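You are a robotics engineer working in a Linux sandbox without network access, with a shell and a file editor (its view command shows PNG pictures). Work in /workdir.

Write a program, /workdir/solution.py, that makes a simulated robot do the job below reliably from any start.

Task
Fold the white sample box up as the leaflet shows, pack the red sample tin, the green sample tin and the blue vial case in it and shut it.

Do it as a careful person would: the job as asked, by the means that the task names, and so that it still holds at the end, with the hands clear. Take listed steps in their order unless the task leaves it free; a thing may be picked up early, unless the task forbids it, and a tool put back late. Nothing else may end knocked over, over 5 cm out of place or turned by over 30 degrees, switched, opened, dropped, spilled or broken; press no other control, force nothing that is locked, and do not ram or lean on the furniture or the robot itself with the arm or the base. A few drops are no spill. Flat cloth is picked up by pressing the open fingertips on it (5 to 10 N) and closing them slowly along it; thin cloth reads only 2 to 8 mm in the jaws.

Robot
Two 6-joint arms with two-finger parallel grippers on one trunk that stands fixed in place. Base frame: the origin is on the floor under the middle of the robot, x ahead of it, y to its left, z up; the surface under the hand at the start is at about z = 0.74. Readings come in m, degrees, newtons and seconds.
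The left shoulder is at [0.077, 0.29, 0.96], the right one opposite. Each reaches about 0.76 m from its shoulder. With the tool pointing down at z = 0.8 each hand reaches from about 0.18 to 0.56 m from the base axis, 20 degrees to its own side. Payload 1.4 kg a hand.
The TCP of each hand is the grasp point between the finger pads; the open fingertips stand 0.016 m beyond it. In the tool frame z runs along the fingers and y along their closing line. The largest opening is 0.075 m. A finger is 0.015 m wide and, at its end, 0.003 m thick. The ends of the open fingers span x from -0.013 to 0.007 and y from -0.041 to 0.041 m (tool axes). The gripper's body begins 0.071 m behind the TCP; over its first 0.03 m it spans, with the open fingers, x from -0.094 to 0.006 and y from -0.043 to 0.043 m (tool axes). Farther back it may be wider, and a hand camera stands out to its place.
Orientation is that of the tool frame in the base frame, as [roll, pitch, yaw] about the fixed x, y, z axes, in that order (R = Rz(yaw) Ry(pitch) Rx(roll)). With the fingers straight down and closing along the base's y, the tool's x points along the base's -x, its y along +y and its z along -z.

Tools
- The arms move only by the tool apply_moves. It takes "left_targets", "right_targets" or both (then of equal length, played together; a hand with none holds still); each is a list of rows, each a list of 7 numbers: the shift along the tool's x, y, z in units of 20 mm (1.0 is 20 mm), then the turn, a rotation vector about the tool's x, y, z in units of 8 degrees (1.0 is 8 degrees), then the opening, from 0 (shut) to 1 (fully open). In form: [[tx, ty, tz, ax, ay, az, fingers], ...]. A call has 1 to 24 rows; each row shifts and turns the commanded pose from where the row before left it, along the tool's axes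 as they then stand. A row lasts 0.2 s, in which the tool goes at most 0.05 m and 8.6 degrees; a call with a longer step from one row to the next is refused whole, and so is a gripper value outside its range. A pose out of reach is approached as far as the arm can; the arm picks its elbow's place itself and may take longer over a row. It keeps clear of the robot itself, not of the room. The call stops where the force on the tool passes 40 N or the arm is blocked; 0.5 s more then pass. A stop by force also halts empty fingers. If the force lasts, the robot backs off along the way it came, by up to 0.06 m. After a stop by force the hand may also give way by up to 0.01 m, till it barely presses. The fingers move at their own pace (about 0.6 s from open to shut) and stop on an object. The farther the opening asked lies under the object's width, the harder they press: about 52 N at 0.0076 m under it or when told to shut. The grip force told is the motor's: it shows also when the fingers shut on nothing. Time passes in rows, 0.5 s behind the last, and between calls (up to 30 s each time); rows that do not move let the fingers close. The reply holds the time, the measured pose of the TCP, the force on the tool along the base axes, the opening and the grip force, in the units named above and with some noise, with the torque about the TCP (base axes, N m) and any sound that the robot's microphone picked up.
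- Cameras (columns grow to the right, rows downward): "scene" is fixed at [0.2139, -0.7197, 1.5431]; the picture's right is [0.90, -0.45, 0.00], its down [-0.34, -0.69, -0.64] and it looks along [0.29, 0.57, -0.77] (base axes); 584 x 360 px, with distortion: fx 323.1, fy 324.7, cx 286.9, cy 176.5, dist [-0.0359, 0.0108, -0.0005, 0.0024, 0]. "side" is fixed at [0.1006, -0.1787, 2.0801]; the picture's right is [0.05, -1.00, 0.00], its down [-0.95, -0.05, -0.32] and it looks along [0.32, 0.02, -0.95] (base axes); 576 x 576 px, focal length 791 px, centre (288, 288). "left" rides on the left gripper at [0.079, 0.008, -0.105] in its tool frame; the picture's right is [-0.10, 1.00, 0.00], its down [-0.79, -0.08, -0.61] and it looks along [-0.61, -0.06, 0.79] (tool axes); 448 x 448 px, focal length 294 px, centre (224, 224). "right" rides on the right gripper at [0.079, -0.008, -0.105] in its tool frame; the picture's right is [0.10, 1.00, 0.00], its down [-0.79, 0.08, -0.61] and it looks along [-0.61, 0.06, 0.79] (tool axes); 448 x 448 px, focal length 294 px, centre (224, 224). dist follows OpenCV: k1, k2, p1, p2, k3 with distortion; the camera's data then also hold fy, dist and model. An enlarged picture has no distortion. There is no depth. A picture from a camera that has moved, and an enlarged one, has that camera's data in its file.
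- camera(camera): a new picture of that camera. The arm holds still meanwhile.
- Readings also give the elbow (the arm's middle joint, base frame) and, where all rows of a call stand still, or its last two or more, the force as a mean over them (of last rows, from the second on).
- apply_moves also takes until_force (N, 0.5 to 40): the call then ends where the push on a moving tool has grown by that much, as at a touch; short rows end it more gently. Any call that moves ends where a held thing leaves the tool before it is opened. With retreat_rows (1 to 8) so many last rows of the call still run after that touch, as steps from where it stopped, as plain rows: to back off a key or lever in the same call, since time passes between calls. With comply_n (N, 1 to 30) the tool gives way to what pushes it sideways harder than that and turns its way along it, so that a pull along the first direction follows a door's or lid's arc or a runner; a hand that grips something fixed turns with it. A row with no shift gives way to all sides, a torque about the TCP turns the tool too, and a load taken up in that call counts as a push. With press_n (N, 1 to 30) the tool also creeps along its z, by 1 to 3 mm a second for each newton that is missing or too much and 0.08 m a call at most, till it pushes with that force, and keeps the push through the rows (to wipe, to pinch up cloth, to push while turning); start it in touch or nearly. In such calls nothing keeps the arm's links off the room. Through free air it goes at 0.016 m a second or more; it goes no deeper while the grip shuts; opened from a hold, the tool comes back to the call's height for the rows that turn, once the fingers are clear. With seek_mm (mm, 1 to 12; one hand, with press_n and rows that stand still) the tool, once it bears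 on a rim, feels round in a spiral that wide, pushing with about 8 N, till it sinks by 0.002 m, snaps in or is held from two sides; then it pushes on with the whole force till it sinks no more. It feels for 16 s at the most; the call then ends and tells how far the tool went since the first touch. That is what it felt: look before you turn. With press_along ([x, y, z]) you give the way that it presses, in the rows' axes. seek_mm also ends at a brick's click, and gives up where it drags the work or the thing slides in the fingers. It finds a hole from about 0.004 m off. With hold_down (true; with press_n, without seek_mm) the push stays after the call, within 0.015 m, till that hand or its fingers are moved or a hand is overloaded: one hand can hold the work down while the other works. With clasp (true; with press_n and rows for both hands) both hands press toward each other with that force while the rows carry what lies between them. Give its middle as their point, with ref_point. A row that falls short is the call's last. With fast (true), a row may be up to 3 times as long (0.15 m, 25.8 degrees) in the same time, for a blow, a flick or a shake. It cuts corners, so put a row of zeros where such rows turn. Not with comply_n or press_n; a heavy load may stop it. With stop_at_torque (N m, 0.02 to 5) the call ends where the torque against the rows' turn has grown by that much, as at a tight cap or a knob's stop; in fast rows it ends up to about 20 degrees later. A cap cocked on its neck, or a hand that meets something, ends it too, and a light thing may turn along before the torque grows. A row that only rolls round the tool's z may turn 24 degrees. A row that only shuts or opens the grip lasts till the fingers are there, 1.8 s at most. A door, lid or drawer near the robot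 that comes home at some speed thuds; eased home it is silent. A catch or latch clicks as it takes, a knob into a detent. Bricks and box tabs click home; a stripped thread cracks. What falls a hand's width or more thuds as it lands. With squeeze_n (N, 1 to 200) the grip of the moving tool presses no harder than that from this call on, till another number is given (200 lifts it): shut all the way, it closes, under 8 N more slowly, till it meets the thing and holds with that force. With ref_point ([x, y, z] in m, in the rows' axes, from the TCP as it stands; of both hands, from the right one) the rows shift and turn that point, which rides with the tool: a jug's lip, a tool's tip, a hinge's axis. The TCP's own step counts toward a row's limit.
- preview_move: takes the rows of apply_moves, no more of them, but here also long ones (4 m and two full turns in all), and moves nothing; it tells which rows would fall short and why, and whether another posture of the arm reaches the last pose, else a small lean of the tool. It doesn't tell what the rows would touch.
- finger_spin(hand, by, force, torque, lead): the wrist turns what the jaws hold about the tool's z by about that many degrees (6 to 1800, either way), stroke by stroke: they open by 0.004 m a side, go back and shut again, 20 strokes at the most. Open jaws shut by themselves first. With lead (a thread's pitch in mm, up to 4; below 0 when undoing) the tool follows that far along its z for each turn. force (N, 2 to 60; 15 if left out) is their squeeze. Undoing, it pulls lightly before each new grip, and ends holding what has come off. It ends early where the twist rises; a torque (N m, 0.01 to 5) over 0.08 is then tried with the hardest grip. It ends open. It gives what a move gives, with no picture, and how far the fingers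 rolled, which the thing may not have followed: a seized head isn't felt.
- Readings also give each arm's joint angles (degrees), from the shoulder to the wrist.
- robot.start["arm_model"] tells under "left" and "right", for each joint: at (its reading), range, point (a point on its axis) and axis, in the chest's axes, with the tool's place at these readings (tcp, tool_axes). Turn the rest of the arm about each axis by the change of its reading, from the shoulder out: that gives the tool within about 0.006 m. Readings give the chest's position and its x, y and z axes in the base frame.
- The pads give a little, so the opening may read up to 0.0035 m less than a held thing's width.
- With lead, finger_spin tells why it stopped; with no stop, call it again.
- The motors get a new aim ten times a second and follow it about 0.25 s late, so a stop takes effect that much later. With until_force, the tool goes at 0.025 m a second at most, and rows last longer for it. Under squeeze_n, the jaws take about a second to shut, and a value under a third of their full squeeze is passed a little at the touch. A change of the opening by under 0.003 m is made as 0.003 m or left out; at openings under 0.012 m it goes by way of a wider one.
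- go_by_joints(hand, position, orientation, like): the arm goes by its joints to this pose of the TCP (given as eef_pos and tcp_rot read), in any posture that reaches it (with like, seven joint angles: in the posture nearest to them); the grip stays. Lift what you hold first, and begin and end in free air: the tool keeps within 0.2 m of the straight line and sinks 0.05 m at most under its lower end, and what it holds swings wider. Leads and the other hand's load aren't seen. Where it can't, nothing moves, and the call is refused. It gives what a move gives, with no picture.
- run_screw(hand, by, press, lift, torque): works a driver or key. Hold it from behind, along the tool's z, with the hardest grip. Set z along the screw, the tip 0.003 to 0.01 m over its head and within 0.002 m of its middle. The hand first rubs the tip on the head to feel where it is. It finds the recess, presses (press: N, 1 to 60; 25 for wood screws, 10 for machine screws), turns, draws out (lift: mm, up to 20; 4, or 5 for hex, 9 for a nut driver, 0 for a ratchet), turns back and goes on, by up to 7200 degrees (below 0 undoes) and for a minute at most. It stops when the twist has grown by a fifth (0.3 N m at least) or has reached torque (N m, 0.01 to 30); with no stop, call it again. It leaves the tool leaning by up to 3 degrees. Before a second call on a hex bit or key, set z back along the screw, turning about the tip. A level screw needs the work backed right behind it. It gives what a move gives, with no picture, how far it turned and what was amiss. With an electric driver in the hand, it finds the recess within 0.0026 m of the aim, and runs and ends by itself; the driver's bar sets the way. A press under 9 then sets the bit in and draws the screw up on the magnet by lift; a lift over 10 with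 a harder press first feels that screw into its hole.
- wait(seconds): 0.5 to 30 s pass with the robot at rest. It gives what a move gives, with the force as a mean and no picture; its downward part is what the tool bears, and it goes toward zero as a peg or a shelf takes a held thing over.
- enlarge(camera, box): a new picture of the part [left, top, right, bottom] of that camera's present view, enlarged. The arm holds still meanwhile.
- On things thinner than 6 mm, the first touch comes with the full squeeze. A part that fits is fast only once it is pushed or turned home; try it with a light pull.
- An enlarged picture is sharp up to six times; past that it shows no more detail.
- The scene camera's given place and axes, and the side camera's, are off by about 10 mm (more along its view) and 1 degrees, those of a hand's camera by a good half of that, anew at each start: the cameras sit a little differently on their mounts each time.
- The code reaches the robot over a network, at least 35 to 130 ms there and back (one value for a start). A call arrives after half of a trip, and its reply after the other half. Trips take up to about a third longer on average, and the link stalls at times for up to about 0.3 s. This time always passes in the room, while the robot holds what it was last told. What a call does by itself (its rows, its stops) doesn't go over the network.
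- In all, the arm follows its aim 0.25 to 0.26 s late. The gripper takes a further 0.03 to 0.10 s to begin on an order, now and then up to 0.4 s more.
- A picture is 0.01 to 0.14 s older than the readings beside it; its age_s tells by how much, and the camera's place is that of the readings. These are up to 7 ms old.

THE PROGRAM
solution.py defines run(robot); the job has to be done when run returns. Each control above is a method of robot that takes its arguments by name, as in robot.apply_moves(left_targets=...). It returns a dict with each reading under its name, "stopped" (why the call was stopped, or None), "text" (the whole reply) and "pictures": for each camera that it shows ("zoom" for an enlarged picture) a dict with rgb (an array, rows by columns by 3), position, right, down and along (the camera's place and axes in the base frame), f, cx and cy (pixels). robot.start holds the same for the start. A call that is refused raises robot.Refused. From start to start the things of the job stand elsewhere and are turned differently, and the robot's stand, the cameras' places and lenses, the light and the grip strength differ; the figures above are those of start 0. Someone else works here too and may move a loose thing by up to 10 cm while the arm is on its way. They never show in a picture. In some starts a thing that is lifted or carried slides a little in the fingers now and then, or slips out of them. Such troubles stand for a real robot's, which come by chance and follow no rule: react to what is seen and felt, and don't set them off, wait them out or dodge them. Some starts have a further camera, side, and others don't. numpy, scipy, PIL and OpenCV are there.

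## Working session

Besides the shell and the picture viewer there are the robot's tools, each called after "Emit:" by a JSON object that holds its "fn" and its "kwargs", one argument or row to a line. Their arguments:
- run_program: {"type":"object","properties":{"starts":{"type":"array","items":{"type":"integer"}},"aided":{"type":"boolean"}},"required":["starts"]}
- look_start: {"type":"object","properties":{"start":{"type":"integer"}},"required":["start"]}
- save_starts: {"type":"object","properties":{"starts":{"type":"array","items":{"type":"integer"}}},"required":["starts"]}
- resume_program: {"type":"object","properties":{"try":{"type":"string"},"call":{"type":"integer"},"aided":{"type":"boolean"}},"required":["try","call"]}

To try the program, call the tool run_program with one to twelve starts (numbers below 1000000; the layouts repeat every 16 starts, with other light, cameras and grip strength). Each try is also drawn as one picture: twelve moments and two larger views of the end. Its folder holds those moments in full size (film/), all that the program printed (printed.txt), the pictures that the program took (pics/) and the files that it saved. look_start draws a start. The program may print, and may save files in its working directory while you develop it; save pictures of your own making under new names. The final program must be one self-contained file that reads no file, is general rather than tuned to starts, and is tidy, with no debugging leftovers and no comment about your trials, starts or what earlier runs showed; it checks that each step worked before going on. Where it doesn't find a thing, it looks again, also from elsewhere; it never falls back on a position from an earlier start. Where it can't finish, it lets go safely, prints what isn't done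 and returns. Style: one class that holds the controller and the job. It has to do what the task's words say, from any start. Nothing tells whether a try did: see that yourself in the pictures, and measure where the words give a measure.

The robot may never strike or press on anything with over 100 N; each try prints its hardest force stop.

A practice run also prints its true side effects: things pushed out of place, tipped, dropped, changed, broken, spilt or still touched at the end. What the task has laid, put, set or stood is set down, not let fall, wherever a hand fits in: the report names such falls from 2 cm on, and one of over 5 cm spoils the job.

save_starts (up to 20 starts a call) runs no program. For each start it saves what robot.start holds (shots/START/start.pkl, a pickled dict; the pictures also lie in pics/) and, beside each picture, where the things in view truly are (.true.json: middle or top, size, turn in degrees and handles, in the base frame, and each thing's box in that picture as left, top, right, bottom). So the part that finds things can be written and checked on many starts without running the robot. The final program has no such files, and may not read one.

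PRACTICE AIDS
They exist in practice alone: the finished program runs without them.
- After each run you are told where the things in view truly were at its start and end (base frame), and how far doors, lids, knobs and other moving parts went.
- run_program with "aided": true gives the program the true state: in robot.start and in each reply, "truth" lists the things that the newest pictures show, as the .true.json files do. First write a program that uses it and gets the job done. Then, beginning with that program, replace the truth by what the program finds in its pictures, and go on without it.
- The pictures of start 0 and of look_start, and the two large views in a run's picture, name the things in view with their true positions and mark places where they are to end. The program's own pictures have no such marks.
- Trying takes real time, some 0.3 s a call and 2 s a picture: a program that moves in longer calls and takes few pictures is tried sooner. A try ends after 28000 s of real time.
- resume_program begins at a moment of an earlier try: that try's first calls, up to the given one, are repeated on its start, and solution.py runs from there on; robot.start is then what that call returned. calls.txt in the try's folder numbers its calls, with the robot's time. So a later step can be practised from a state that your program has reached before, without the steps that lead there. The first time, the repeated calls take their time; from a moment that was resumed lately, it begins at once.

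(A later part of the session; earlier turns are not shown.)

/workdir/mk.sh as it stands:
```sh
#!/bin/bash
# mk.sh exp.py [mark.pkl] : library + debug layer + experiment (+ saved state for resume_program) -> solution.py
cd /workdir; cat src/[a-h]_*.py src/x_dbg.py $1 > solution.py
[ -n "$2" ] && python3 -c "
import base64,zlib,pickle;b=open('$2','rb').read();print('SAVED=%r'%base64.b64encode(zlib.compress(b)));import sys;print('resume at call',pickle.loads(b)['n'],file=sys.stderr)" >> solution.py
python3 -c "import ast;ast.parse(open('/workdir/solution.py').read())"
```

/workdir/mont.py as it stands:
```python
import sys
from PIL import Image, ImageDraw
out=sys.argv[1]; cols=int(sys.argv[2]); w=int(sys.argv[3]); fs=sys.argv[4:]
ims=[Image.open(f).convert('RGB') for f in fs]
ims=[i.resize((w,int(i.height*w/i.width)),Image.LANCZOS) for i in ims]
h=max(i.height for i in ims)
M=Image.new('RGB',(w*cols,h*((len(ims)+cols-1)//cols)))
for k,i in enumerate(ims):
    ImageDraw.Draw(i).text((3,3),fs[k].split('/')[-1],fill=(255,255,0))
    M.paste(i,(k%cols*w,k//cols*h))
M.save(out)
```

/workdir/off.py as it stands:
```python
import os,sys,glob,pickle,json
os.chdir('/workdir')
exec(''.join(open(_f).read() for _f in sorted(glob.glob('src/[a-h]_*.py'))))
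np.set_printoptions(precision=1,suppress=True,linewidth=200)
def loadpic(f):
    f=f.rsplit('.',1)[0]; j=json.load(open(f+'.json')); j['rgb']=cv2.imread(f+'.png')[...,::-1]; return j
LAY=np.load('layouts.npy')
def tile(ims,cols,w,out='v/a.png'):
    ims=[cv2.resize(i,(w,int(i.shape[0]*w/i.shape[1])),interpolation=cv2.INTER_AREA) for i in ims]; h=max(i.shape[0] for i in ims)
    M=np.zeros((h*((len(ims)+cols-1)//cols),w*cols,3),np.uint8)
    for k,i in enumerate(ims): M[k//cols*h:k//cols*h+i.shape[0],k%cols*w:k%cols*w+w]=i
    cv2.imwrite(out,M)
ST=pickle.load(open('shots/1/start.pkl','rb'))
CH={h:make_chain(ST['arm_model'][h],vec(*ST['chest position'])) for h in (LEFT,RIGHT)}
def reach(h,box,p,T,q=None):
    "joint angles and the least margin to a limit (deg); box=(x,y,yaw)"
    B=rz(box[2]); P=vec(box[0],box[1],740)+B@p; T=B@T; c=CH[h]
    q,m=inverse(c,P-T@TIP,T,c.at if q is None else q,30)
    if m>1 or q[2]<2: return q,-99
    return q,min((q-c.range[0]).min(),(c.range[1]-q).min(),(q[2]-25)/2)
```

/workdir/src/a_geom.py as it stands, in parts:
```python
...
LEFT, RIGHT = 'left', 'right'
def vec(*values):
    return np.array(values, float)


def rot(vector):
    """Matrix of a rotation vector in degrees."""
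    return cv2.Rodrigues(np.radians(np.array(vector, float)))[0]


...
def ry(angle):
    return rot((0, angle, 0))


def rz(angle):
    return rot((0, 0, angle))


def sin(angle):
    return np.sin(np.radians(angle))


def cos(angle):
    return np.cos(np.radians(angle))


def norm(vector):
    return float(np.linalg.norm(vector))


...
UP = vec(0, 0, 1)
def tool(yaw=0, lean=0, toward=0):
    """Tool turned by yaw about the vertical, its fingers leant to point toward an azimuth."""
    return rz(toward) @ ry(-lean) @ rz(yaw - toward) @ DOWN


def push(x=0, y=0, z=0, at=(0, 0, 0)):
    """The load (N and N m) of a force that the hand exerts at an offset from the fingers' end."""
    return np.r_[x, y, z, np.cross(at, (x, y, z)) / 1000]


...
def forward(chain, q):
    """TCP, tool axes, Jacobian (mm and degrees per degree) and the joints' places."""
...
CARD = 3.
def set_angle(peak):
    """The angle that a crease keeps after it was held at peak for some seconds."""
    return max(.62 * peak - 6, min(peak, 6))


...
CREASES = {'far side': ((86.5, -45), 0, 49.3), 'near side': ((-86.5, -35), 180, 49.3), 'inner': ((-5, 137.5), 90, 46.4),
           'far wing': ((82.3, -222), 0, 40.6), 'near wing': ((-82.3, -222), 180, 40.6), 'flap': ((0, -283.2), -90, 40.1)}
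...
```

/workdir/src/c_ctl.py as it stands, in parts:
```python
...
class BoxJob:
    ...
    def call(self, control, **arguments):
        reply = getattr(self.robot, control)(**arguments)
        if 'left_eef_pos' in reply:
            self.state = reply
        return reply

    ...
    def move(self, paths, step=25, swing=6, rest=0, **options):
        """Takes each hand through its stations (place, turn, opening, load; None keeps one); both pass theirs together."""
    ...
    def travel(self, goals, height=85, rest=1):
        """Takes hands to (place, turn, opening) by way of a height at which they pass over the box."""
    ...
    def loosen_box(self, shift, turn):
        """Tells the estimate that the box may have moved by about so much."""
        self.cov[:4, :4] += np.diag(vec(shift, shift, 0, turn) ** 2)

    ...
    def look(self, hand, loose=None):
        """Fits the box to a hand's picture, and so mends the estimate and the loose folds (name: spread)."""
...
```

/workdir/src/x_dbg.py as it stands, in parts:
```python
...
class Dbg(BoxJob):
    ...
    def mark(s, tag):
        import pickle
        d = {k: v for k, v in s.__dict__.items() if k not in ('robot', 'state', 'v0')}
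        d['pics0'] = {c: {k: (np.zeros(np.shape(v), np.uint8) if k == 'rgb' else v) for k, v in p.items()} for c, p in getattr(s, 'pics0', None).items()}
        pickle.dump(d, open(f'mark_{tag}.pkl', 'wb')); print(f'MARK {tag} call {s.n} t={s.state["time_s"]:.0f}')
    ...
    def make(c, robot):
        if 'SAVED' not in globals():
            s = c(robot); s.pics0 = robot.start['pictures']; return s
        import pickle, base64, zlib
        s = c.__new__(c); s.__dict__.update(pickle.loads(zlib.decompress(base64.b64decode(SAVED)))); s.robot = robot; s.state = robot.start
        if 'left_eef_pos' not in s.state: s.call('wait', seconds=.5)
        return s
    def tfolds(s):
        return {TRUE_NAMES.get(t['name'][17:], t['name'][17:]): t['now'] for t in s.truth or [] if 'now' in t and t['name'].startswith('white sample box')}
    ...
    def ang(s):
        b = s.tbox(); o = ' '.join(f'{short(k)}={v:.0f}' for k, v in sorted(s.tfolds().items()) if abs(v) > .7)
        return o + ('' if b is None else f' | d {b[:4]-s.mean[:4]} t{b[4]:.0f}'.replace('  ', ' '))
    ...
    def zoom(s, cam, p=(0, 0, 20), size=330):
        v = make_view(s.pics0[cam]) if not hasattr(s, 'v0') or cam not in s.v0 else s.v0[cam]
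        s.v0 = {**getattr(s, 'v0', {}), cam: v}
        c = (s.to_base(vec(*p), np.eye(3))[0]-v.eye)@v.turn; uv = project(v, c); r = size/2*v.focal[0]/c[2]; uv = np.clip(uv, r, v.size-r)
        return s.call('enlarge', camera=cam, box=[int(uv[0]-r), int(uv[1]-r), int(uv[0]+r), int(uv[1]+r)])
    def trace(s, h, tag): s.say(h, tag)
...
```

Emit:
{"fn": "resume_program", "kwargs": {
  "try": "055_start15",
  "call": 183,
  "aided": true
}}

```text
start 15: the program ran to its end; ended at 499 s after 29 calls; force stops 0; side effects: shipper lid is still touched; picture: runs/056_start15/film.png
truly, at the start (base frame, m): white sample box middle [0.353, -0.045, 0.741], turned -172.0 degrees; red sample tin middle [0.588, 0.24, 0.75], turned 145.0 degrees; white sample box inside top [0.353, -0.047, 0.743], turned -172.0 degrees; green sample tin middle [0.267, 0.242, 0.75], turned -108.0 degrees; blue vial case middle [0.358, 0.295, 0.75], turned -3.0 degrees; white sample box right side middle [0.243, -0.061, 0.741], turned to 0.0 degrees (shut 90.0, open 0.0); white sample box right front ear middle [0.228, 0.045, 0.741], turned to -0.0 degrees (shut 90.0, open 0.0); white sample box front wall middle [0.338, 0.06, 0.741], turned to -0.0 degrees (shut 90.0, open 0.0); white sample box wall top middle [0.334, 0.088, 0.741], turned to -0.0 degrees (shut 90.0, open 0.0); white sample box inner wall middle [0.33, 0.115, 0.741], turned to 0.0 degrees (shut 90.0, open 0.0); white sample box right back ear middle [0.258, -0.166, 0.741], turned to 0.0 degrees (shut 90.0, open 0.0); white sample box back wall middle [0.368, -0.15, 0.741], turned to -0.0 degrees (shut 90.0, open 0.0); white sample box left side middle [0.463, -0.029, 0.741], turned to 0.0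 degrees (shut 90.0, open 0.0); white sample box left front ear middle [0.447, 0.077, 0.741], turned to -0.0 degrees (shut 90.0, open 0.0); white sample box left back ear middle [0.478, -0.134, 0.741], turned to 0.0 degrees (shut 90.0, open 0.0); white sample box right lid wing middle [0.283, -0.268, 0.741], turned to 0.0 degrees (shut 90.0, open 0.0)
truly, at the end (base frame, m): white sample box middle [0.389, -0.015, 0.742], turned -178.0 degrees; red sample tin middle [0.588, 0.24, 0.75], turned 145.0 degrees; white sample box inside top [0.389, -0.017, 0.743], turned -178.0 degrees; green sample tin middle [0.267, 0.242, 0.75], turned -108.0 degrees; blue vial case middle [0.358, 0.295, 0.75], turned -3.0 degrees; white sample box back wall middle [0.393, -0.121, 0.741], turned to -0.1 degrees (shut 90.0, open 0.0); white sample box lid middle [0.396, -0.222, 0.741], turned to 0.1 degrees (shut 90.0, open 0.0); white sample box lid flap middle [0.399, -0.308, 0.76], turned to 63.9 degrees (shut 90.0, open 0.0); white sample box right back ear middle [0.332, -0.103, 0.766], turned to 74.3 degrees (shut 90.0, open 0.0); white sample box left back ear middle [0.452, -0.098, 0.766], turned to 77.1 degrees (shut 90.0, open 0.0); white sample box right lid wing middle [0.297, -0.229, 0.75], turned to 25.6 degrees (shut 90.0, open 0.0); white sample box left lid wing middle [0.49, -0.222, 0.756], turned to 49.5 degrees (shut 90.0, open 0.0); white sample box right side middle [0.303, -0.018, 0.766], turned to 89.4 degrees (shut 90.0, open 0.0); white sample box left side middle [0.476, -0.012, 0.766], turned to 89.4 degrees (shut 90.0, open 0.0); white sample box inner wall middle [0.387, 0.059, 0.766], turned to 89.3 degrees (shut 90.0, open 0.0); white sample box wall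 top middle [0.387, 0.063, 0.791], turned to 89.9 degrees (shut 90.0, open 0.0)
truly, parts that move: white sample box right side turns from 90 (shut) to 0 (open) degrees: 0 at the start, 0 to 89.4 on the way, 89.4 at the end; white sample box right front ear turns from 90 (shut) to 0 (open) degrees: -0 at the start, -0 to 91.1 on the way, 89.6 at the end; white sample box front wall turns from 90 (shut) to 0 (open) degrees: -0 at the start, -0 to 90.6 on the way, 89.4 at the end; white sample box wall top turns from 90 (shut) to 0 (open) degrees: -0 at the start, -0.9 to 91.1 on the way, 89.9 at the end; white sample box inner wall turns from 90 (shut) to 0 (open) degrees: 0 at the start, 0 to 125.2 on the way, 89.3 at the end; white sample box right back ear turns from 90 (shut) to 0 (open) degrees: 0 at the start, 0 to 79.2 on the way, 74.3 at the end; white sample box back wall turns from 90 (shut) to 0 (open) degrees: -0 at the start, -0.1 to 0.2 on the way, -0.1 at the end; white sample box left side turns from 90 (shut) to 0 (open) degrees: 0 at the start, 0 to 89.4 on the way, 89.4 at the end
fbe=77 ffe=90 fs=89 front=89 inner=89 nbe=74 nfe=90 ns=89 top=90 | d [ 0.7 4.4 -0.6 1. ] t0
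186 look r ok 67 / 85 dp [0.4 5.4 0.5] dr [ 0.8 -0.1 -0.1] 
188 look l ok 127 / 160 dp [-0.1 -1.9  0.2] dr [ 0.3 -0.7 -0.6] 
190 hold l [  -4.9 -146.9   -1.4] e [-4.9  3.1 -5.4] r [1.3 0.7 0.1] F [-0.4 -0.  11.4] w 0.0 g 40 fbe=77 fs=89 fw=26 flap=27 inner=89 nbe=74 ns=89 nw=25 top=90 | d [ 1.  5.7 -0.6 1. ] t0
MARK hold call 190 t=444
192 look r ok 50 / 87 dp [ 3.4 -2.4  0. ] dr [-0.5 -0.4  0.2] nw=25
195 peak r [-113.1 -222.4    0.6] e [-57.4  -7.4 -11.9] r [-1.1 11.5 -0.4] F [-11.2  -1.1   4.4] w 0.0 g 40 fbe=77 fs=89 fw=26 flap=27 inner=89 nbe=74 ns=89 nw=11 top=90 | d [1.2 6.7 0.3 5.2] t0
197 look r BAD 26 / 90 dp [-0.1  0.  -0. ] dr [ 0.  0. -0.] nw=95
fbe=77 fs=89 fw=26 flap=27 inner=89 nbe=74 ns=89 nw=26 top=90 | d [1.2 6.7 0.3 5.2] t0
199 look r ok 59 / 66 dp [-14.2  -7.5   0.9] dr [ 0.2  0.  -3.7] fw=25
202 peak r [  81.3 -216.3    6.1] e [25.2 -1.6 -7.5] r [-0.5 -5.8  0.8] F [ 7.5 -0.2  5.1] w 0.0 g 40 fbe=77 fs=89 fw=88 flap=27 inner=89 nbe=74 ns=89 nw=26 top=90 | d [ 1.3 7.  0.3 -0.3] t0
204 look r BAD 17 / 72 dp [-0.  -0.  -0.1] dr [-0.  0.  0.] fw=95
fbe=77 fs=89 fw=50 flap=27 inner=89 nbe=74 ns=89 nw=26 top=90 | d [ 1.3 7.  0.3 -0.3] t0
MARK wings call 204 t=482
206 look r BAD 27 / 65 dp [-0. -0. -0.] dr [-0.  0.  0.] flap=25
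209 peak r [  -0.9 -275.6   24.4] e [-1.1 -3.8 -3.3] r [-0.2  0.2  0. ] F [ 1.1 -4.1  1.2] w 0.0 g 40 fbe=77 fs=89 fw=50 flap=112 inner=89 nbe=74 ns=89 nw=26 top=90 | d [ 1.3 7.  0.3 -0.3] t0
211 look r BAD 18 / 77 dp [-0. -0. -0.] dr [-0.  0.  0.] flap=70
fbe=77 fs=89 fw=50 flap=64 inner=89 nbe=74 ns=89 nw=26 top=90 | d [ 1.3 7.  0.3 -0.3] t0
MARK flap call 212 t=498
```

```bash
cd /workdir; python3 mont.py v/a.png 4 450 runs/056_start15/fit*.jpg; ls runs/056_start15/film
```

```text
00_389s.png
01_389s.png
02_410s.png
03_410s.png
04_432s.png
05_432s.png
06_459s.png
07_459s.png
08_485s.png
09_485s.png
10_499s.png
11_499s.png
```

View /workdir/v/a.png

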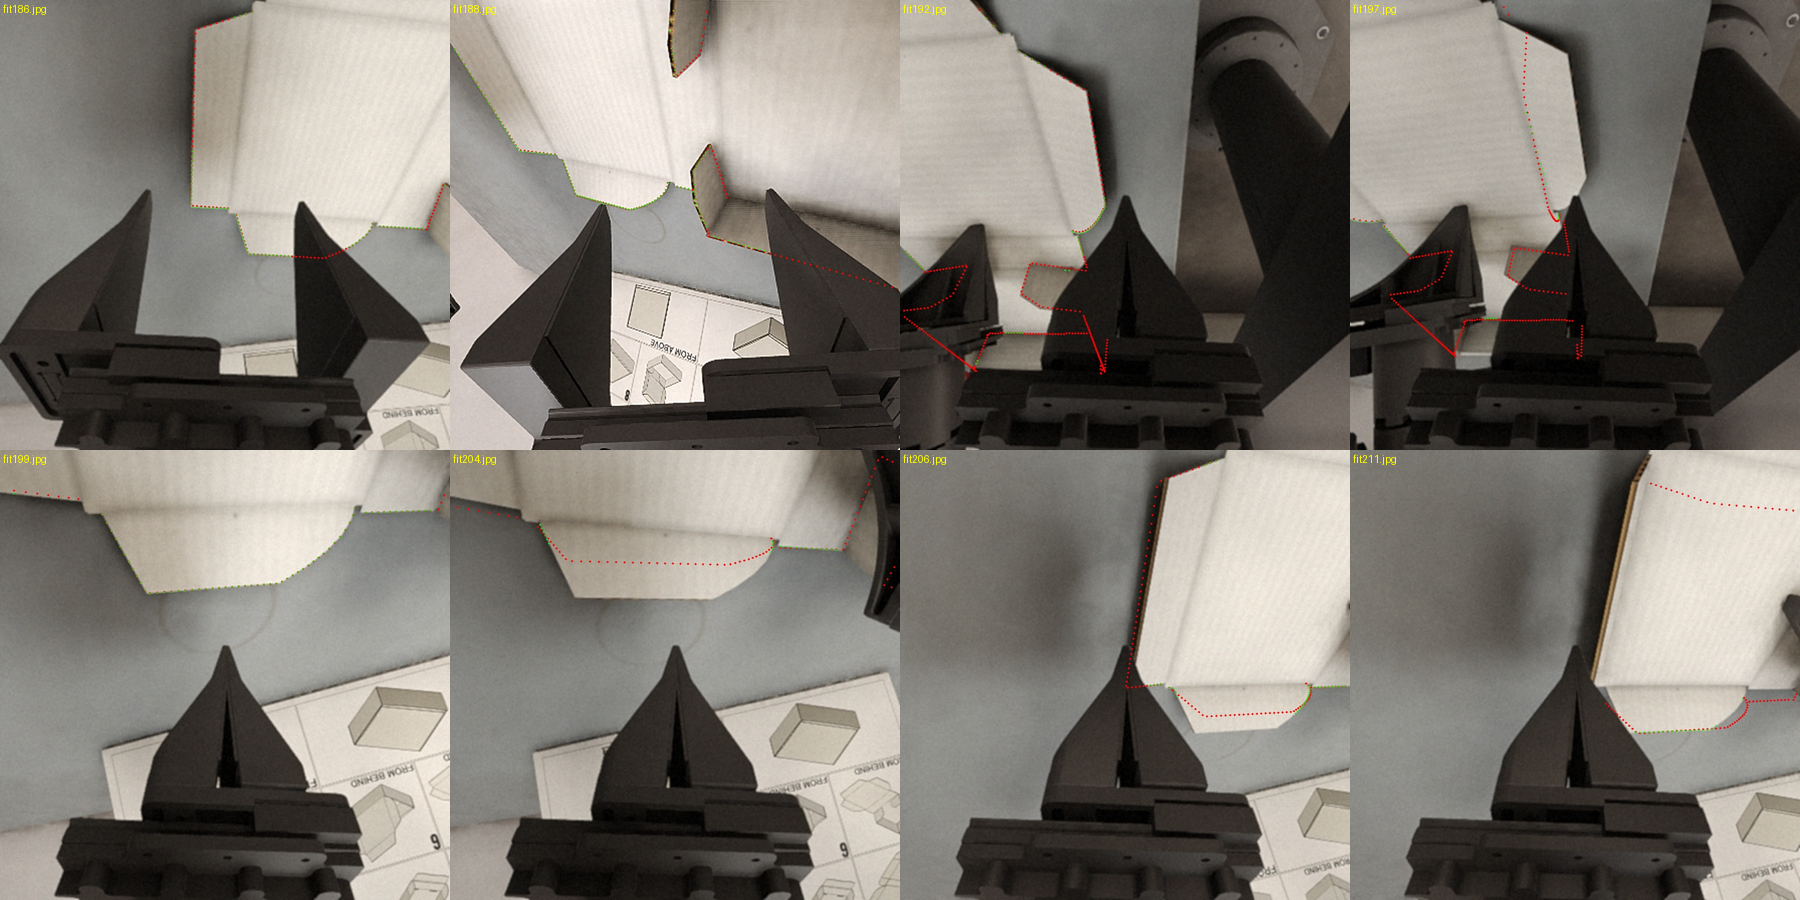

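```bash
cd /workdir; cat > /tmp/t.py <<'E'
exec(open('/workdir/off.py').read())
box=(389,-16,2)
def pts(h,p,T):
    q,m=reach(h,box,vec(*p),T); tcp,turn,J,P=forward(CH[h],q); return q,m,P,tcp,turn
def hand_cloud(p,T):
    c=[]
    for z in np.linspace(0,-87,8):
        for x in np.linspace(6,-7+z,5):
            for y in (-1,1): c.append((x,y*(3-z*.25),z))
    for z in (-87,-100,-117,-140):
        for x in np.linspace(-94,6,6):
            for y in np.linspace(-43,43,4): c.append((x,y,z))
    for z in (-100,-121,-150):
        for x in (30,55,79,100):
            for y in (-30,0,30): c.append((x,y,z))
    for z in (-170,-200,-230):
        for x in (-70,-40,-10):
            for y in (-30,30): c.append((x,y,z))
    return np.array(c)@T.T+p
q,m,P,tcp,turn=pts(RIGHT,(0,0,0),tool(0)); print((P-tcp)@turn)
for nm,Rs in (('near',[((-120,-215,8),tool(80,10,70)),((-50,-215,14),tool(80,10,70))]),('near2',[((-120,-215,8),tool(80,18,80)),((-50,-215,14),tool(80,18,80))]),('far',[((128,-215,8),tool(0,18,50)),((52,-215,14),ry(20)@tool(0,18,50)),((52,-215,14),ry(-20)@tool(0,18,50))]),('flap',[((0,-262,25),tool(0,10,90))])):
  for Lp in ((0,-150,3),(0,-180,3),(30,-180,3),(-30,-180,3),(30,-200,3),(-30,-200,3),(0,-200,3)):
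    for LT in ((0,32,-75),(0,40,-90)):
        ql,ml,PL,_,_=pts(LEFT,Lp,tool(*LT)); o=[]
        for p,T in Rs:
            qr,mr,PR,_,_=pts(RIGHT,p,T); a=hand_cloud(vec(*Lp),tool(*LT)); b=hand_cloud(vec(*p),T)
            o.append(f'm{mr:.0f} w{norm(PL[4]-PR[4]):.0f} c{np.linalg.norm(a[:,None]-b,axis=2).min():.0f}')
        print(nm,Lp,LT,f'mL{ml:.0f}',o)
E
python3 /tmp/t.py
```

```text
[[ 338.8 -272.3 -163.2]
 [ 322.5 -260.7 -204.1]
 [ 142.1 -132.3 -347.7]
 [ -43.9    0.1 -240.4]
 [ -76.2   22.9 -166.3]
 [ -44.     0.  -131.1]]
near (0, -150, 3) (0, 32, -75) mL23 ['m28 w168 c19', 'm45 w127 c9']
near (0, -150, 3) (0, 40, -90) mL23 ['m28 w207 c34', 'm45 w165 c26']
near (0, -180, 3) (0, 32, -75) mL17 ['m28 w149 c6', 'm45 w100 c2']
near (0, -180, 3) (0, 40, -90) mL18 ['m28 w187 c12', 'm45 w140 c6']
near (30, -180, 3) (0, 32, -75) mL11 ['m28 w177 c2', 'm45 w121 c4']
near (30, -180, 3) (0, 40, -90) mL11 ['m28 w214 c14', 'm45 w161 c10']
near (-30, -180, 3) (0, 32, -75) mL22 ['m28 w123 c7', 'm45 w86 c4']
near (-30, -180, 3) (0, 40, -90) mL23 ['m28 w162 c7', 'm45 w123 c6']
near (30, -200, 3) (0, 32, -75) mL3 ['m28 w168 c3', 'm45 w108 c2']
near (30, -200, 3) (0, 40, -90) mL4 ['m28 w204 c5', 'm45 w147 c4']
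near (-30, -200, 3) (0, 32, -75) mL18 ['m28 w111 c7', 'm45 w68 c4']
near (-30, -200, 3) (0, 40, -90) mL20 ['m28 w150 c5', 'm45 w106 c6']
near (0, -200, 3) (0, 32, -75) mL12 ['m28 w139 c5', 'm45 w84 c2']
near (0, -200, 3) (0, 40, -90) mL14 ['m28 w176 c8', 'm45 w124 c7']
near2 (0, -150, 3) (0, 32, -75) mL23 ['m26 w189 c36', 'm44 w154 c26']
near2 (0, -150, 3) (0, 40, -90) mL23 ['m26 w227 c52', 'm44 w190 c42']
near2 (0, -180, 3) (0, 32, -75) mL17 ['m26 w167 c13', 'm44 w126 c3']
near2 (0, -180, 3) (0, 40, -90) mL18 ['m26 w205 c28', 'm44 w163 c20']
near2 (30, -180, 3) (0, 32, -75) mL11 ['m26 w192 c16', 'm44 w143 c5']
near2 (30, -180, 3) (0, 40, -90) mL11 ['m26 w229 c31', 'm44 w181 c23']
near2 (-30, -180, 3) (0, 32, -75) mL22 ['m26 w144 c11', 'm44 w115 c4']
near2 (-30, -180, 3) (0, 40, -90) mL23 ['m26 w183 c20', 'm44 w150 c15']
near2 (30, -200, 3) (0, 32, -75) mL3 ['m26 w180 c5', 'm44 w127 c5']
near2 (30, -200, 3) (0, 40, -90) mL4 ['m26 w217 c17', 'm44 w166 c13']
near2 (-30, -200, 3) (0, 32, -75) mL18 ['m26 w129 c3', 'm44 w96 c3']
near2 (-30, -200, 3) (0, 40, -90) mL20 ['m26 w168 c6', 'm44 w131 c6']
near2 (0, -200, 3) (0, 32, -75) mL12 ['m26 w153 c4', 'm44 w108 c6']
near2 (0, -200, 3) (0, 40, -90) mL14 ['m26 w192 c13', 'm44 w146 c10']
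far (0, -150, 3) (0, 32, -75) mL23 ['m26 w222 c61', 'm23 w213 c54', 'm46 w179 c53']
far (0, -150, 3) (0, 40, -90) mL23 ['m26 w230 c67', 'm23 w222 c68', 'm46 w210 c67']
far (0, -180, 3) (0, 32, -75) mL17 ['m26 w199 c35', 'm23 w189 c24', 'm46 w149 c24']
far (0, -180, 3) (0, 40, -90) mL18 ['m26 w204 c38', 'm23 w195 c38', 'm46 w180 c37']
far (30, -180, 3) (0, 32, -75) mL11 ['m26 w180 c28', 'm23 w172 c25', 'm46 w155 c22']
far (30, -180, 3) (0, 40, -90) mL11 ['m26 w191 c37', 'm23 w183 c33', 'm46 w190 c32']
far (-30, -180, 3) (0, 32, -75) mL22 ['m26 w220 c40', 'm23 w210 c27', 'm46 w149 c25']
far (-30, -180, 3) (0, 40, -90) mL23 ['m26 w222 c51', 'm23 w211 c38', 'm46 w176 c38']
far (30, -200, 3) (0, 32, -75) mL3 ['m26 w164 c11', 'm23 w155 c10', 'm46 w136 c6']
far (30, -200, 3) (0, 40, -90) mL4 ['m26 w173 c17', 'm23 w164 c15', 'm46 w171 c15']
far (-30, -200, 3) (0, 32, -75) mL18 ['m26 w208 c23', 'm23 w197 c13', 'm46 w129 c6']
far (-30, -200, 3) (0, 40, -90) mL20 ['m26 w207 c31', 'm23 w195 c20', 'm46 w156 c19']
far (0, -200, 3) (0, 32, -75) mL12 ['m26 w185 c21', 'm23 w174 c4', 'm46 w129 c6']
far (0, -200, 3) (0, 40, -90) mL14 ['m26 w188 c19', 'm23 w178 c19', 'm46 w161 c18']
flap (0, -150, 3) (0, 32, -75) mL23 ['m39 w220 c95']
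flap (0, -150, 3) (0, 40, -90) mL23 ['m39 w243 c109']
flap (0, -180, 3) (0, 32, -75) mL17 ['m39 w190 c66']
flap (0, -180, 3) (0, 40, -90) mL18 ['m39 w213 c79']
flap (30, -180, 3) (0, 32, -75) mL11 ['m39 w187 c65']
flap (30, -180, 3) (0, 40, -90) mL11 ['m39 w214 c81']
flap (-30, -180, 3) (0, 32, -75) mL22 ['m39 w199 c65']
flap (-30, -180, 3) (0, 40, -90) mL23 ['m39 w217 c81']
flap (30, -200, 3) (0, 32, -75) mL3 ['m39 w166 c46']
flap (30, -200, 3) (0, 40, -90) mL4 ['m39 w193 c62']
flap (-30, -200, 3) (0, 32, -75) mL18 ['m39 w181 c46']
flap (-30, -200, 3) (0, 40, -90) mL20 ['m39 w198 c62']
flap (0, -200, 3) (0, 32, -75) mL12 ['m39 w171 c46']
flap (0, -200, 3) (0, 40, -90) mL14 ['m39 w193 c60']
```

```bash
cd /workdir; cat > exp/i2.py <<'E'


def sweep(self, hand, name, turn, offset, peak, lean=0, spot=None, extra=0):
    spot, outward, length = spot or CREASES[name][0], *CREASES[name][1:]
    out, hinge, angle = rz(outward)[:, 0], vec(*spot, CARD / 2), self.folds[name]
    grip = np.clip(length * sin(angle) / 2, 6, 10)

    def station(fold, share=1):
        along, normal = out * cos(fold) + UP * sin(fold), out * sin(fold) - UP * cos(fold)
        depth = np.interp(fold, (45, 75), (grip, 10))
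        force = share * (np.interp(fold, (angle, angle + 10, 60, 90, 163), (0, 2.5, 2.5, 4.5, 7.5)) + extra * np.clip((fold - 135) / 20, 0, 1))
        if fold < 90:
            return hinge + length * along + CARD / 2 * normal - depth * UP + offset * out, turn, 0, push(*(-force * out))
        return (hinge + (length - depth) * along + (CARD / 2 + offset * sin(fold)) * normal,
                rot(np.cross(UP, out) * np.interp(fold, (90, 135), (0, lean))) @ turn, 0, push(*(-force * normal)))

    start = station(angle, 0)[0]
    self.travel({hand: (start + 14 * out + 55 * UP, turn, 0)})
    self.look(hand, {name: 3})
    self.move({hand: [start + 14 * out + 14 * UP, start + 14 * out + 5 * UP, start + 14 * out + 2 * UP]}, step=15, rest=1)
    self.trace(hand, 'low')
    self.move({hand: [start + 4 * out]}, step=8); self.trace(hand, 'near')
    folds = np.linspace(angle, peak, int((peak - angle) / 9) + 2)
    for k in range(0, len(folds), 3):
        self.move({hand: [station(fold) for fold in folds[k:k + 3]]}, step=8); self.trace(hand, f'f{folds[k:k+3][-1]:.0f}')
    self.call('wait', seconds=4.5)
    self.trace(hand, 'peak')
    back = set_angle(peak) - 20
    self.move({hand: [*(station(fold, 0) for fold in np.linspace(peak, back, 7)), station(back, 0)[0] + 8 * out + 45 * UP]}, step=15)
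    self.loosen_box(3, 1.5)
    self.folds[name] = set_angle(peak)


def run(robot):
    s = Dbg.make(robot); R = RIGHT; L = LEFT
    s.ang = lambda f=s.ang: ' '.join(w for w in f().split(' ') if not w.startswith(('fbe', 'fs=', 'inner', 'nbe', 'ns=', 'top', 'ffe', 'nfe', 'front')))
    s.move({L: [(None, None, None, push(z=-23))]}); s.trace(L, 'hold')
    sweep(s, R, 'near wing', tool(80, 16, 80), 4, 163, 0, (-82.3, -215)); s.look(R, {'near wing': 5}); print(s.ang())
    s.folds.update(s.tfolds())
    sweep(s, R, 'far wing', tool(0, 18, 50), 8, 163, 20, (82.3, -205)); s.look(R, {'far wing': 5}); print(s.ang())
    s.folds.update(s.tfolds()); del s.ang
    s.mark('wings')
    sweep(s, R, 'flap', tool(0, 10, 90), 3, 122); s.look(R, {'flap': 5}); print(s.ang())
    s.zoom('scene', (0, -150, 30), 400)
    s.mark('flap')
E
./mk.sh exp/i2.py runs/056_start15/mark_hold.pkl
```

```text
resume at call 190
```

Emit:
{"fn": "resume_program", "kwargs": {
  "try": "056_start15",
  "call": 190,
  "aided": true
}}

```text
start 15: the program ran to its end; ended at 509 s after 39 calls; force stops 0; side effects: shipper lid is still touched; picture: runs/057_start15/film.png
truly, at the start (base frame, m): white sample box middle [0.353, -0.045, 0.741], turned -172.0 degrees; red sample tin middle [0.588, 0.24, 0.75], turned 145.0 degrees; white sample box inside top [0.353, -0.047, 0.743], turned -172.0 degrees; green sample tin middle [0.267, 0.242, 0.75], turned -108.0 degrees; blue vial case middle [0.358, 0.295, 0.75], turned -3.0 degrees; white sample box right side middle [0.243, -0.061, 0.741], turned to 0.0 degrees (shut 90.0, open 0.0); white sample box right front ear middle [0.228, 0.045, 0.741], turned to -0.0 degrees (shut 90.0, open 0.0); white sample box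 front wall middle [0.338, 0.06, 0.741], turned to -0.0 degrees (shut 90.0, open 0.0); white sample box wall top middle [0.334, 0.088, 0.741], turned to -0.0 degrees (shut 90.0, open 0.0); white sample box inner wall middle [0.33, 0.115, 0.741], turned to 0.0 degrees (shut 90.0, open 0.0); white sample box right back ear middle [0.258, -0.166, 0.741], turned to 0.0 degrees (shut 90.0, open 0.0); white sample box back wall middle [0.368, -0.15, 0.741], turned to -0.0 degrees (shut 90.0, open 0.0); white sample box left side middle [0.463, -0.029, 0.741], turned to 0.0 degrees (shut 90.0, open 0.0); white sample box left front ear middle [0.447, 0.077, 0.741], turned to -0.0 degrees (shut 90.0, open 0.0); white sample box left back ear middle [0.478, -0.134, 0.741], turned to 0.0 degrees (shut 90.0, open 0.0); white sample box right lid wing middle [0.283, -0.268, 0.741], turned to 0.0 degrees (shut 90.0, open 0.0)
truly, at the end (base frame, m): white sample box middle [0.389, -0.016, 0.742], turned -180.0 degrees; red sample tin middle [0.588, 0.24, 0.75], turned 145.0 degrees; white sample box inside top [0.389, -0.018, 0.743], turned -180.0 degrees; green sample tin middle [0.267, 0.242, 0.75], turned -108.0 degrees; blue vial case middle [0.358, 0.295, 0.75], turned -3.0 degrees; white sample box back wall middle [0.389, -0.123, 0.741], turned to -0.1 degrees (shut 90.0, open 0.0); white sample box lid middle [0.389, -0.224, 0.741], turned to 0.1 degrees (shut 90.0, open 0.0); white sample box lid flap middle [0.389, -0.305, 0.761], turned to 75.5 degrees (shut 90.0, open 0.0); white sample box right back ear middle [0.329, -0.102, 0.766], turned to 74.3 degrees (shut 90.0, open 0.0); white sample box left back ear middle [0.449, -0.101, 0.766], turned to 77.1 degrees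 (shut 90.0, open 0.0); white sample box right lid wing middle [0.31, -0.227, 0.76], turned to 97.9 degrees (shut 90.0, open 0.0); white sample box left lid wing middle [0.468, -0.227, 0.76], turned to 100.7 degrees (shut 90.0, open 0.0); white sample box right side middle [0.302, -0.016, 0.766], turned to 89.4 degrees (shut 90.0, open 0.0); white sample box left side middle [0.476, -0.016, 0.766], turned to 89.4 degrees (shut 90.0, open 0.0); white sample box inner wall middle [0.389, 0.058, 0.766], turned to 89.3 degrees (shut 90.0, open 0.0); white sample box wall top middle [0.389, 0.062, 0.791], turned to 89.9 degrees (shut 90.0, open 0.0)
truly, parts that move: white sample box right side turns from 90 (shut) to 0 (open) degrees: 0 at the start, 0 to 89.4 on the way, 89.4 at the end; white sample box right front ear turns from 90 (shut) to 0 (open) degrees: -0 at the start, -0 to -0 on the way, -0 at the end; white sample box front wall turns from 90 (shut) to 0 (open) degrees: -0 at the start, -0 to 89.4 on the way, 89.4 at the end; white sample box wall top turns from 90 (shut) to 0 (open) degrees: -0 at the start, -0 to 90 on the way, 89.9 at the end; white sample box inner wall turns from 90 (shut) to 0 (open) degrees: 0 at the start, 0 to 89.3 on the way, 89.3 at the end; white sample box right back ear turns from 90 (shut) to 0 (open) degrees: 0 at the start, 0 to 74.3 on the way, 74.3 at the end; white sample box back wall turns from 90 (shut) to 0 (open) degrees: -0 at the start, -0.1 to 0.2 on the way, -0.1 at the end; white sample box left side turns from 90 (shut) to 0 (open) degrees: 0 at the start, 0 to 89.4 on the way, 89.4 at the end
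.3 -0.2 -2.5] w 0.0 g 40 fw=66 flap=27 nw=98 | d [1.9 6.6 0.3 0.9] t0
211 f94 r [  81.5 -205.4   25.9] e [-7.9  0.2 -6.6] r [0.  1.6 0.3] F [ 0.4 -2.1 -1.4] w 0.0 g 40 fw=100 flap=27 nw=98 | d [1.9 6.6 0.3 0.9] t0
212 f120 r [  77.  -206.9   26. ] e [ 2.8 -2.1 -6.2] r [-0.6 -0.8  0.4] F [0.1 0.1 3. ] w 0.0 g 40 fw=108 flap=27 nw=98 | d [1.9 6.6 0.3 0.9] t0
213 f146 r [  46.2 -207.5   17.6] e [-14.1  -2.3  -6.3] r [-0.5  2.9  0.5] F [5.9 1.  1.6] w 0.0 g 40 fw=155 flap=27 nw=98 | d [1.9 6.6 0.3 0.9] t0
214 f163 r [  43.2 -208.     6.5] e [-11.3  -1.3  -7.6] r [-0.6  2.5  0.8] F [4.8 0.5 3.4] w 0.0 g 40 fw=171 flap=27 nw=98 | d [1.9 6.6 0.3 0.9] t0
215 peak r [  43.2 -208.     5.7] e [-11.3  -1.2  -8.4] r [-0.5  2.2  0.7] F [ 5.2 -1.1  3.8] w 0.0 g 41 fw=172 flap=27 nw=98 | d [1.9 6.6 0.3 0.9] t0
217 look r ok 56 / 71 dp [0.1 1.1 0.1] dr [0.  0.  0.1] fw=102
fw=101 flap=27 nw=98 | d [1.7 7.4 0.3 1. ] t0
MARK wings call 217 t=490
219 look r ok 70 / 88 dp [-1.   0.9  1.8] dr [ 0.5 -0.2 -0.2] flap=27
220 low r [   0.3 -339.8   10.2] e [ 0.3 -3.2 -1.1] r [-0.2 -0.  -0.1] F [0.1 0.  2.3] w 0.0 g 40 fbe=77 fs=89 fw=101 flap=27 inner=89 nbe=74 ns=89 nw=98 top=90 | d [1.2 7.2 0.3 0.8] t0
221 near r [  -0.8 -327.8    8.1] e [-0.5 -1.2 -0.8] r [0.  0.3 0.4] F [ 2.9 -1.6 -1.3] w 0.0 g 40 fbe=77 fs=89 fw=101 flap=27 inner=89 nbe=74 ns=89 nw=98 top=90 | d [1.2 7.2 0.3 0.8] t0
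222 f44 r [  -0.9 -316.6   16.2] e [-0.8 -0.5 -3.1] r [0.4 0.1 0.1] F [ 4.5 -4.  -2.3] w 0.0 g 40 fbe=77 fs=89 fw=101 flap=42 inner=89 nbe=74 ns=89 nw=98 top=90 | d [1.2 7.2 0.3 0.8] t0
223 f70 r [  -0.6 -301.8   27.3] e [-0.6 -0.6 -1.5] r [0.4 0.1 0.2] F [ 3.4 -4.9 -1.4] w 0.0 g 40 fbe=77 fs=89 fw=101 flap=67 inner=89 nbe=74 ns=89 nw=98 top=90 | d [1.2 7.2 0.3 0.8] t0
224 f96 r [  -0.7 -280.2   31.3] e [-0.2  4.2 -0.7] r [1.  0.3 0.2] F [ 4.5 -4.7 -0.9] w 0.0 g 40 fbe=77 fs=89 fw=101 flap=99 inner=89 nbe=74 ns=89 nw=98 top=90 | d [1.2 7.2 0.3 0.8] t0
225 f122 r [  -0.7 -265.3   25.2] e [-1.   5.4 -4.5] r [1.3 0.  0.2] F [ 1.  -4.2  3.2] w 0.0 g 40 fbe=77 fs=89 fw=101 flap=128 inner=89 nbe=74 ns=89 nw=98 top=90 | d [1.2 7.2 0.3 0.8] t0
226 peak r [  -0.7 -263.8   24.1] e [-1.   6.9 -5.5] r [ 1.6  0.  -0. ] F [ 0.  -2.8  2.4] w 0.0 g 40 fbe=77 fs=89 fw=101 flap=131 inner=89 nbe=74 ns=89 nw=98 top=90 | d [1.2 7.2 0.3 0.8] t0
228 look r ok 68 / 83 dp [1.1 0.1 0.4] dr [-0.  -0.   0.2] flap=70
fbe=77 fs=89 fw=101 flap=76 inner=89 nbe=74 ns=89 nw=98 top=90 | d [1. 7.4 0.4 1. ] t0
MARK flap call 229 t=509
```

```bash
cd /workdir; head -26 runs/057_start15/printed.txt | cut -c1-170; python3 mont.py v/a.png 4 450 runs/057_start15/fit*.jpg $(ls runs/057_start15/pics/*zoom.png)
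```

```text
191 hold l [  -4.9 -147.1   -1.5] e [-4.9  2.9 -5.5] r [1.3 0.7 0.1] F [-0.8  0.4 13.1] w 0.0 g 40 fw=26 flap=27 nw=25 | d [ 1.  5.7 -0.6 1. ] t0
193 look r ok 57 / 99 dp [ 3.5 -2.2 -0. ] dr [-0.5 -0.4  0.3] nw=25
194 low r [-140.8 -218.     8.6] e [-3.  -3.  -2.1] r [-0.1  0.9  0.1] F [ 0.9 -1.6  2.2] w 0.0 g 40 fw=26 flap=27 nw=25 | d [2. 5.8 0.3 1.2] t0
195 near r [-128.3 -216.5    6.4] e [-0.7 -1.1 -2.3] r [0.1 0.2 0.2] F [-3.1  0.3  2.1] w 0.0 g 40 fw=26 flap=27 nw=25 | d [2. 5.8 0.3 1.2] t0
196 f42 r [-116.5 -217.1   18.1] e [ 0.9 -2.1 -1. ] r [ 0.  -0.3  0.2] F [-1.3  1.8 -4. ] w 0.0 g 40 fw=26 flap=27 nw=42 | d [2. 5.8 0.3 1.2] t0
197 f68 r [-110.7 -217.2   24.3] e [-7.9 -2.2 -4.7] r [-0.1  1.6  0.4] F [-7.2  0.2 -0.8] w 0.0 g 40 fw=26 flap=27 nw=52 | d [2. 5.8 0.3 1.2] t0
198 f94 r [ -94.3 -217.5   32.1] e [-8.7 -2.5 -0.3] r [-0.1  2.3  0.1] F [-8.6 -1.   5.6] w 0.0 g 40 fw=26 flap=27 nw=77 | d [2. 5.8 0.3 1.2] t0
199 f120 r [ -69.3 -216.7   29. ] e [ 2.2 -1.7 -1.6] r [ 0.  -0.4  0.3] F [-7.7 -0.9  2.7] w 0.0 g 40 fw=26 flap=27 nw=116 | d [2. 5.8 0.3 1.2] t0
200 f146 r [ -57.6 -216.8   18.2] e [ 1.5 -1.8 -3.7] r [-0.1 -0.3  0.3] F [-6.3 -0.1  3.4] w 0.0 g 40 fw=26 flap=27 nw=147 | d [2. 5.8 0.3 1.2] t0
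201 f163 r [ -53.7 -216.6    8.5] e [ 0.1 -1.6 -4.5] r [-0.1  0.1  0.3] F [-4.3  0.9  5.1] w 0.0 g 40 fw=26 flap=27 nw=167 | d [2. 5.8 0.3 1.2] t0
202 peak r [ -53.5 -216.7    8.2] e [ 0.3 -1.7 -4.8] r [0.  0.2 0.2] F [-4.7  1.2  4.7] w 0.0 g 41 fw=26 flap=27 nw=168 | d [2. 5.8 0.3 1.2] t0
204 look r ok 55 / 93 dp [-0.4  1.1  0.3] dr [ 0.1 -0.1 -0.4] nw=99
fw=26 flap=27 nw=98 | d [2.5 6. 0.3 0.8] t0
206 look r ok 59 / 65 dp [-0.4  2.6  0.6] dr [0.2 0.  0.3] fw=25
207 low r [ 140.9 -203.4   11.8] e [-0.5  1.7  0.7] r [ 0.1 -0.   0.2] F [-0.9  1.3  1.8] w 0.0 g 40 fw=26 flap=27 nw=98 | d [1.9 6.6 0.3 0.9] t0
208 near r [ 128.2 -205.6    3.3] e [-3.6  1.5 -5.7] r [0.1 0.8 0.3] F [ 6.1  0.6 -1.6] w 0.0 g 40 fw=26 flap=27 nw=98 | d [1.9 6.6 0.3 0.9] t0
209 f43 r [ 119.6 -204.6   14.7] e [-1.3  0.4 -4.6] r [0.1 0.2 0.3] F [ 8.1  0.  -3.3] w 0.0 g 40 fw=45 flap=27 nw=98 | d [1.9 6.6 0.3 0.9] t0
210 f69 r [ 106.8 -204.6   23.5] e [ 0.5  0.4 -5.5] r [ 0.1 -0.1  0.3] F [ 8.3 -0.2 -2.5] w 0.0 g 40 fw=66 flap=27 nw=98 | d [1.9 6.6 0.3 0.9] t0
211 f94 r [  81.5 -205.4   25.9] e [-7.9  0.2 -6.6] r [0.  1.6 0.3] F [ 0.4 -2.1 -1.4] w 0.0 g 40 fw=100 flap=27 nw=98 | d [1.9 6.6 0.3 0.9] t0
212 f120 r [  77.  -206.9   26. ] e [ 2.8 -2.1 -6.2] r [-0.6 -0.8  0.4] F [0.1 0.1 3. ] w 0.0 g 40 fw=108 flap=27 nw=98 | d [1.9 6.6 0.3 0.9] t0
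213 f146 r [  46.2 -207.5   17.6] e [-14.1  -2.3  -6.3] r [-0.5  2.9  0.5] F [5.9 1.  1.6] w 0.0 g 40 fw=155 flap=27 nw=98 | d [1.9 6.6 0.3 0.9] t0
214 f163 r [  43.2 -208.     6.5] e [-11.3  -1.3  -7.6] r [-0.6  2.5  0.8] F [4.8 0.5 3.4] w 0.0 g 40 fw=171 flap=27 nw=98 | d [1.9 6.6 0.3 0.9] t0
215 peak r [  43.2 -208.     5.7] e [-11.3  -1.2  -8.4] r [-0.5  2.2  0.7] F [ 5.2 -1.1  3.8] w 0.0 g 41 fw=172 flap=27 nw=98 | d [1.9 6.6 0.3 0.9] t0
217 look r ok 56 / 71 dp [0.1 1.1 0.1] dr [0.  0.  0.1] fw=102
fw=101 flap=27 nw=98 | d [1.7 7.4 0.3 1. ] t0
MARK wings call 217 t=490
```

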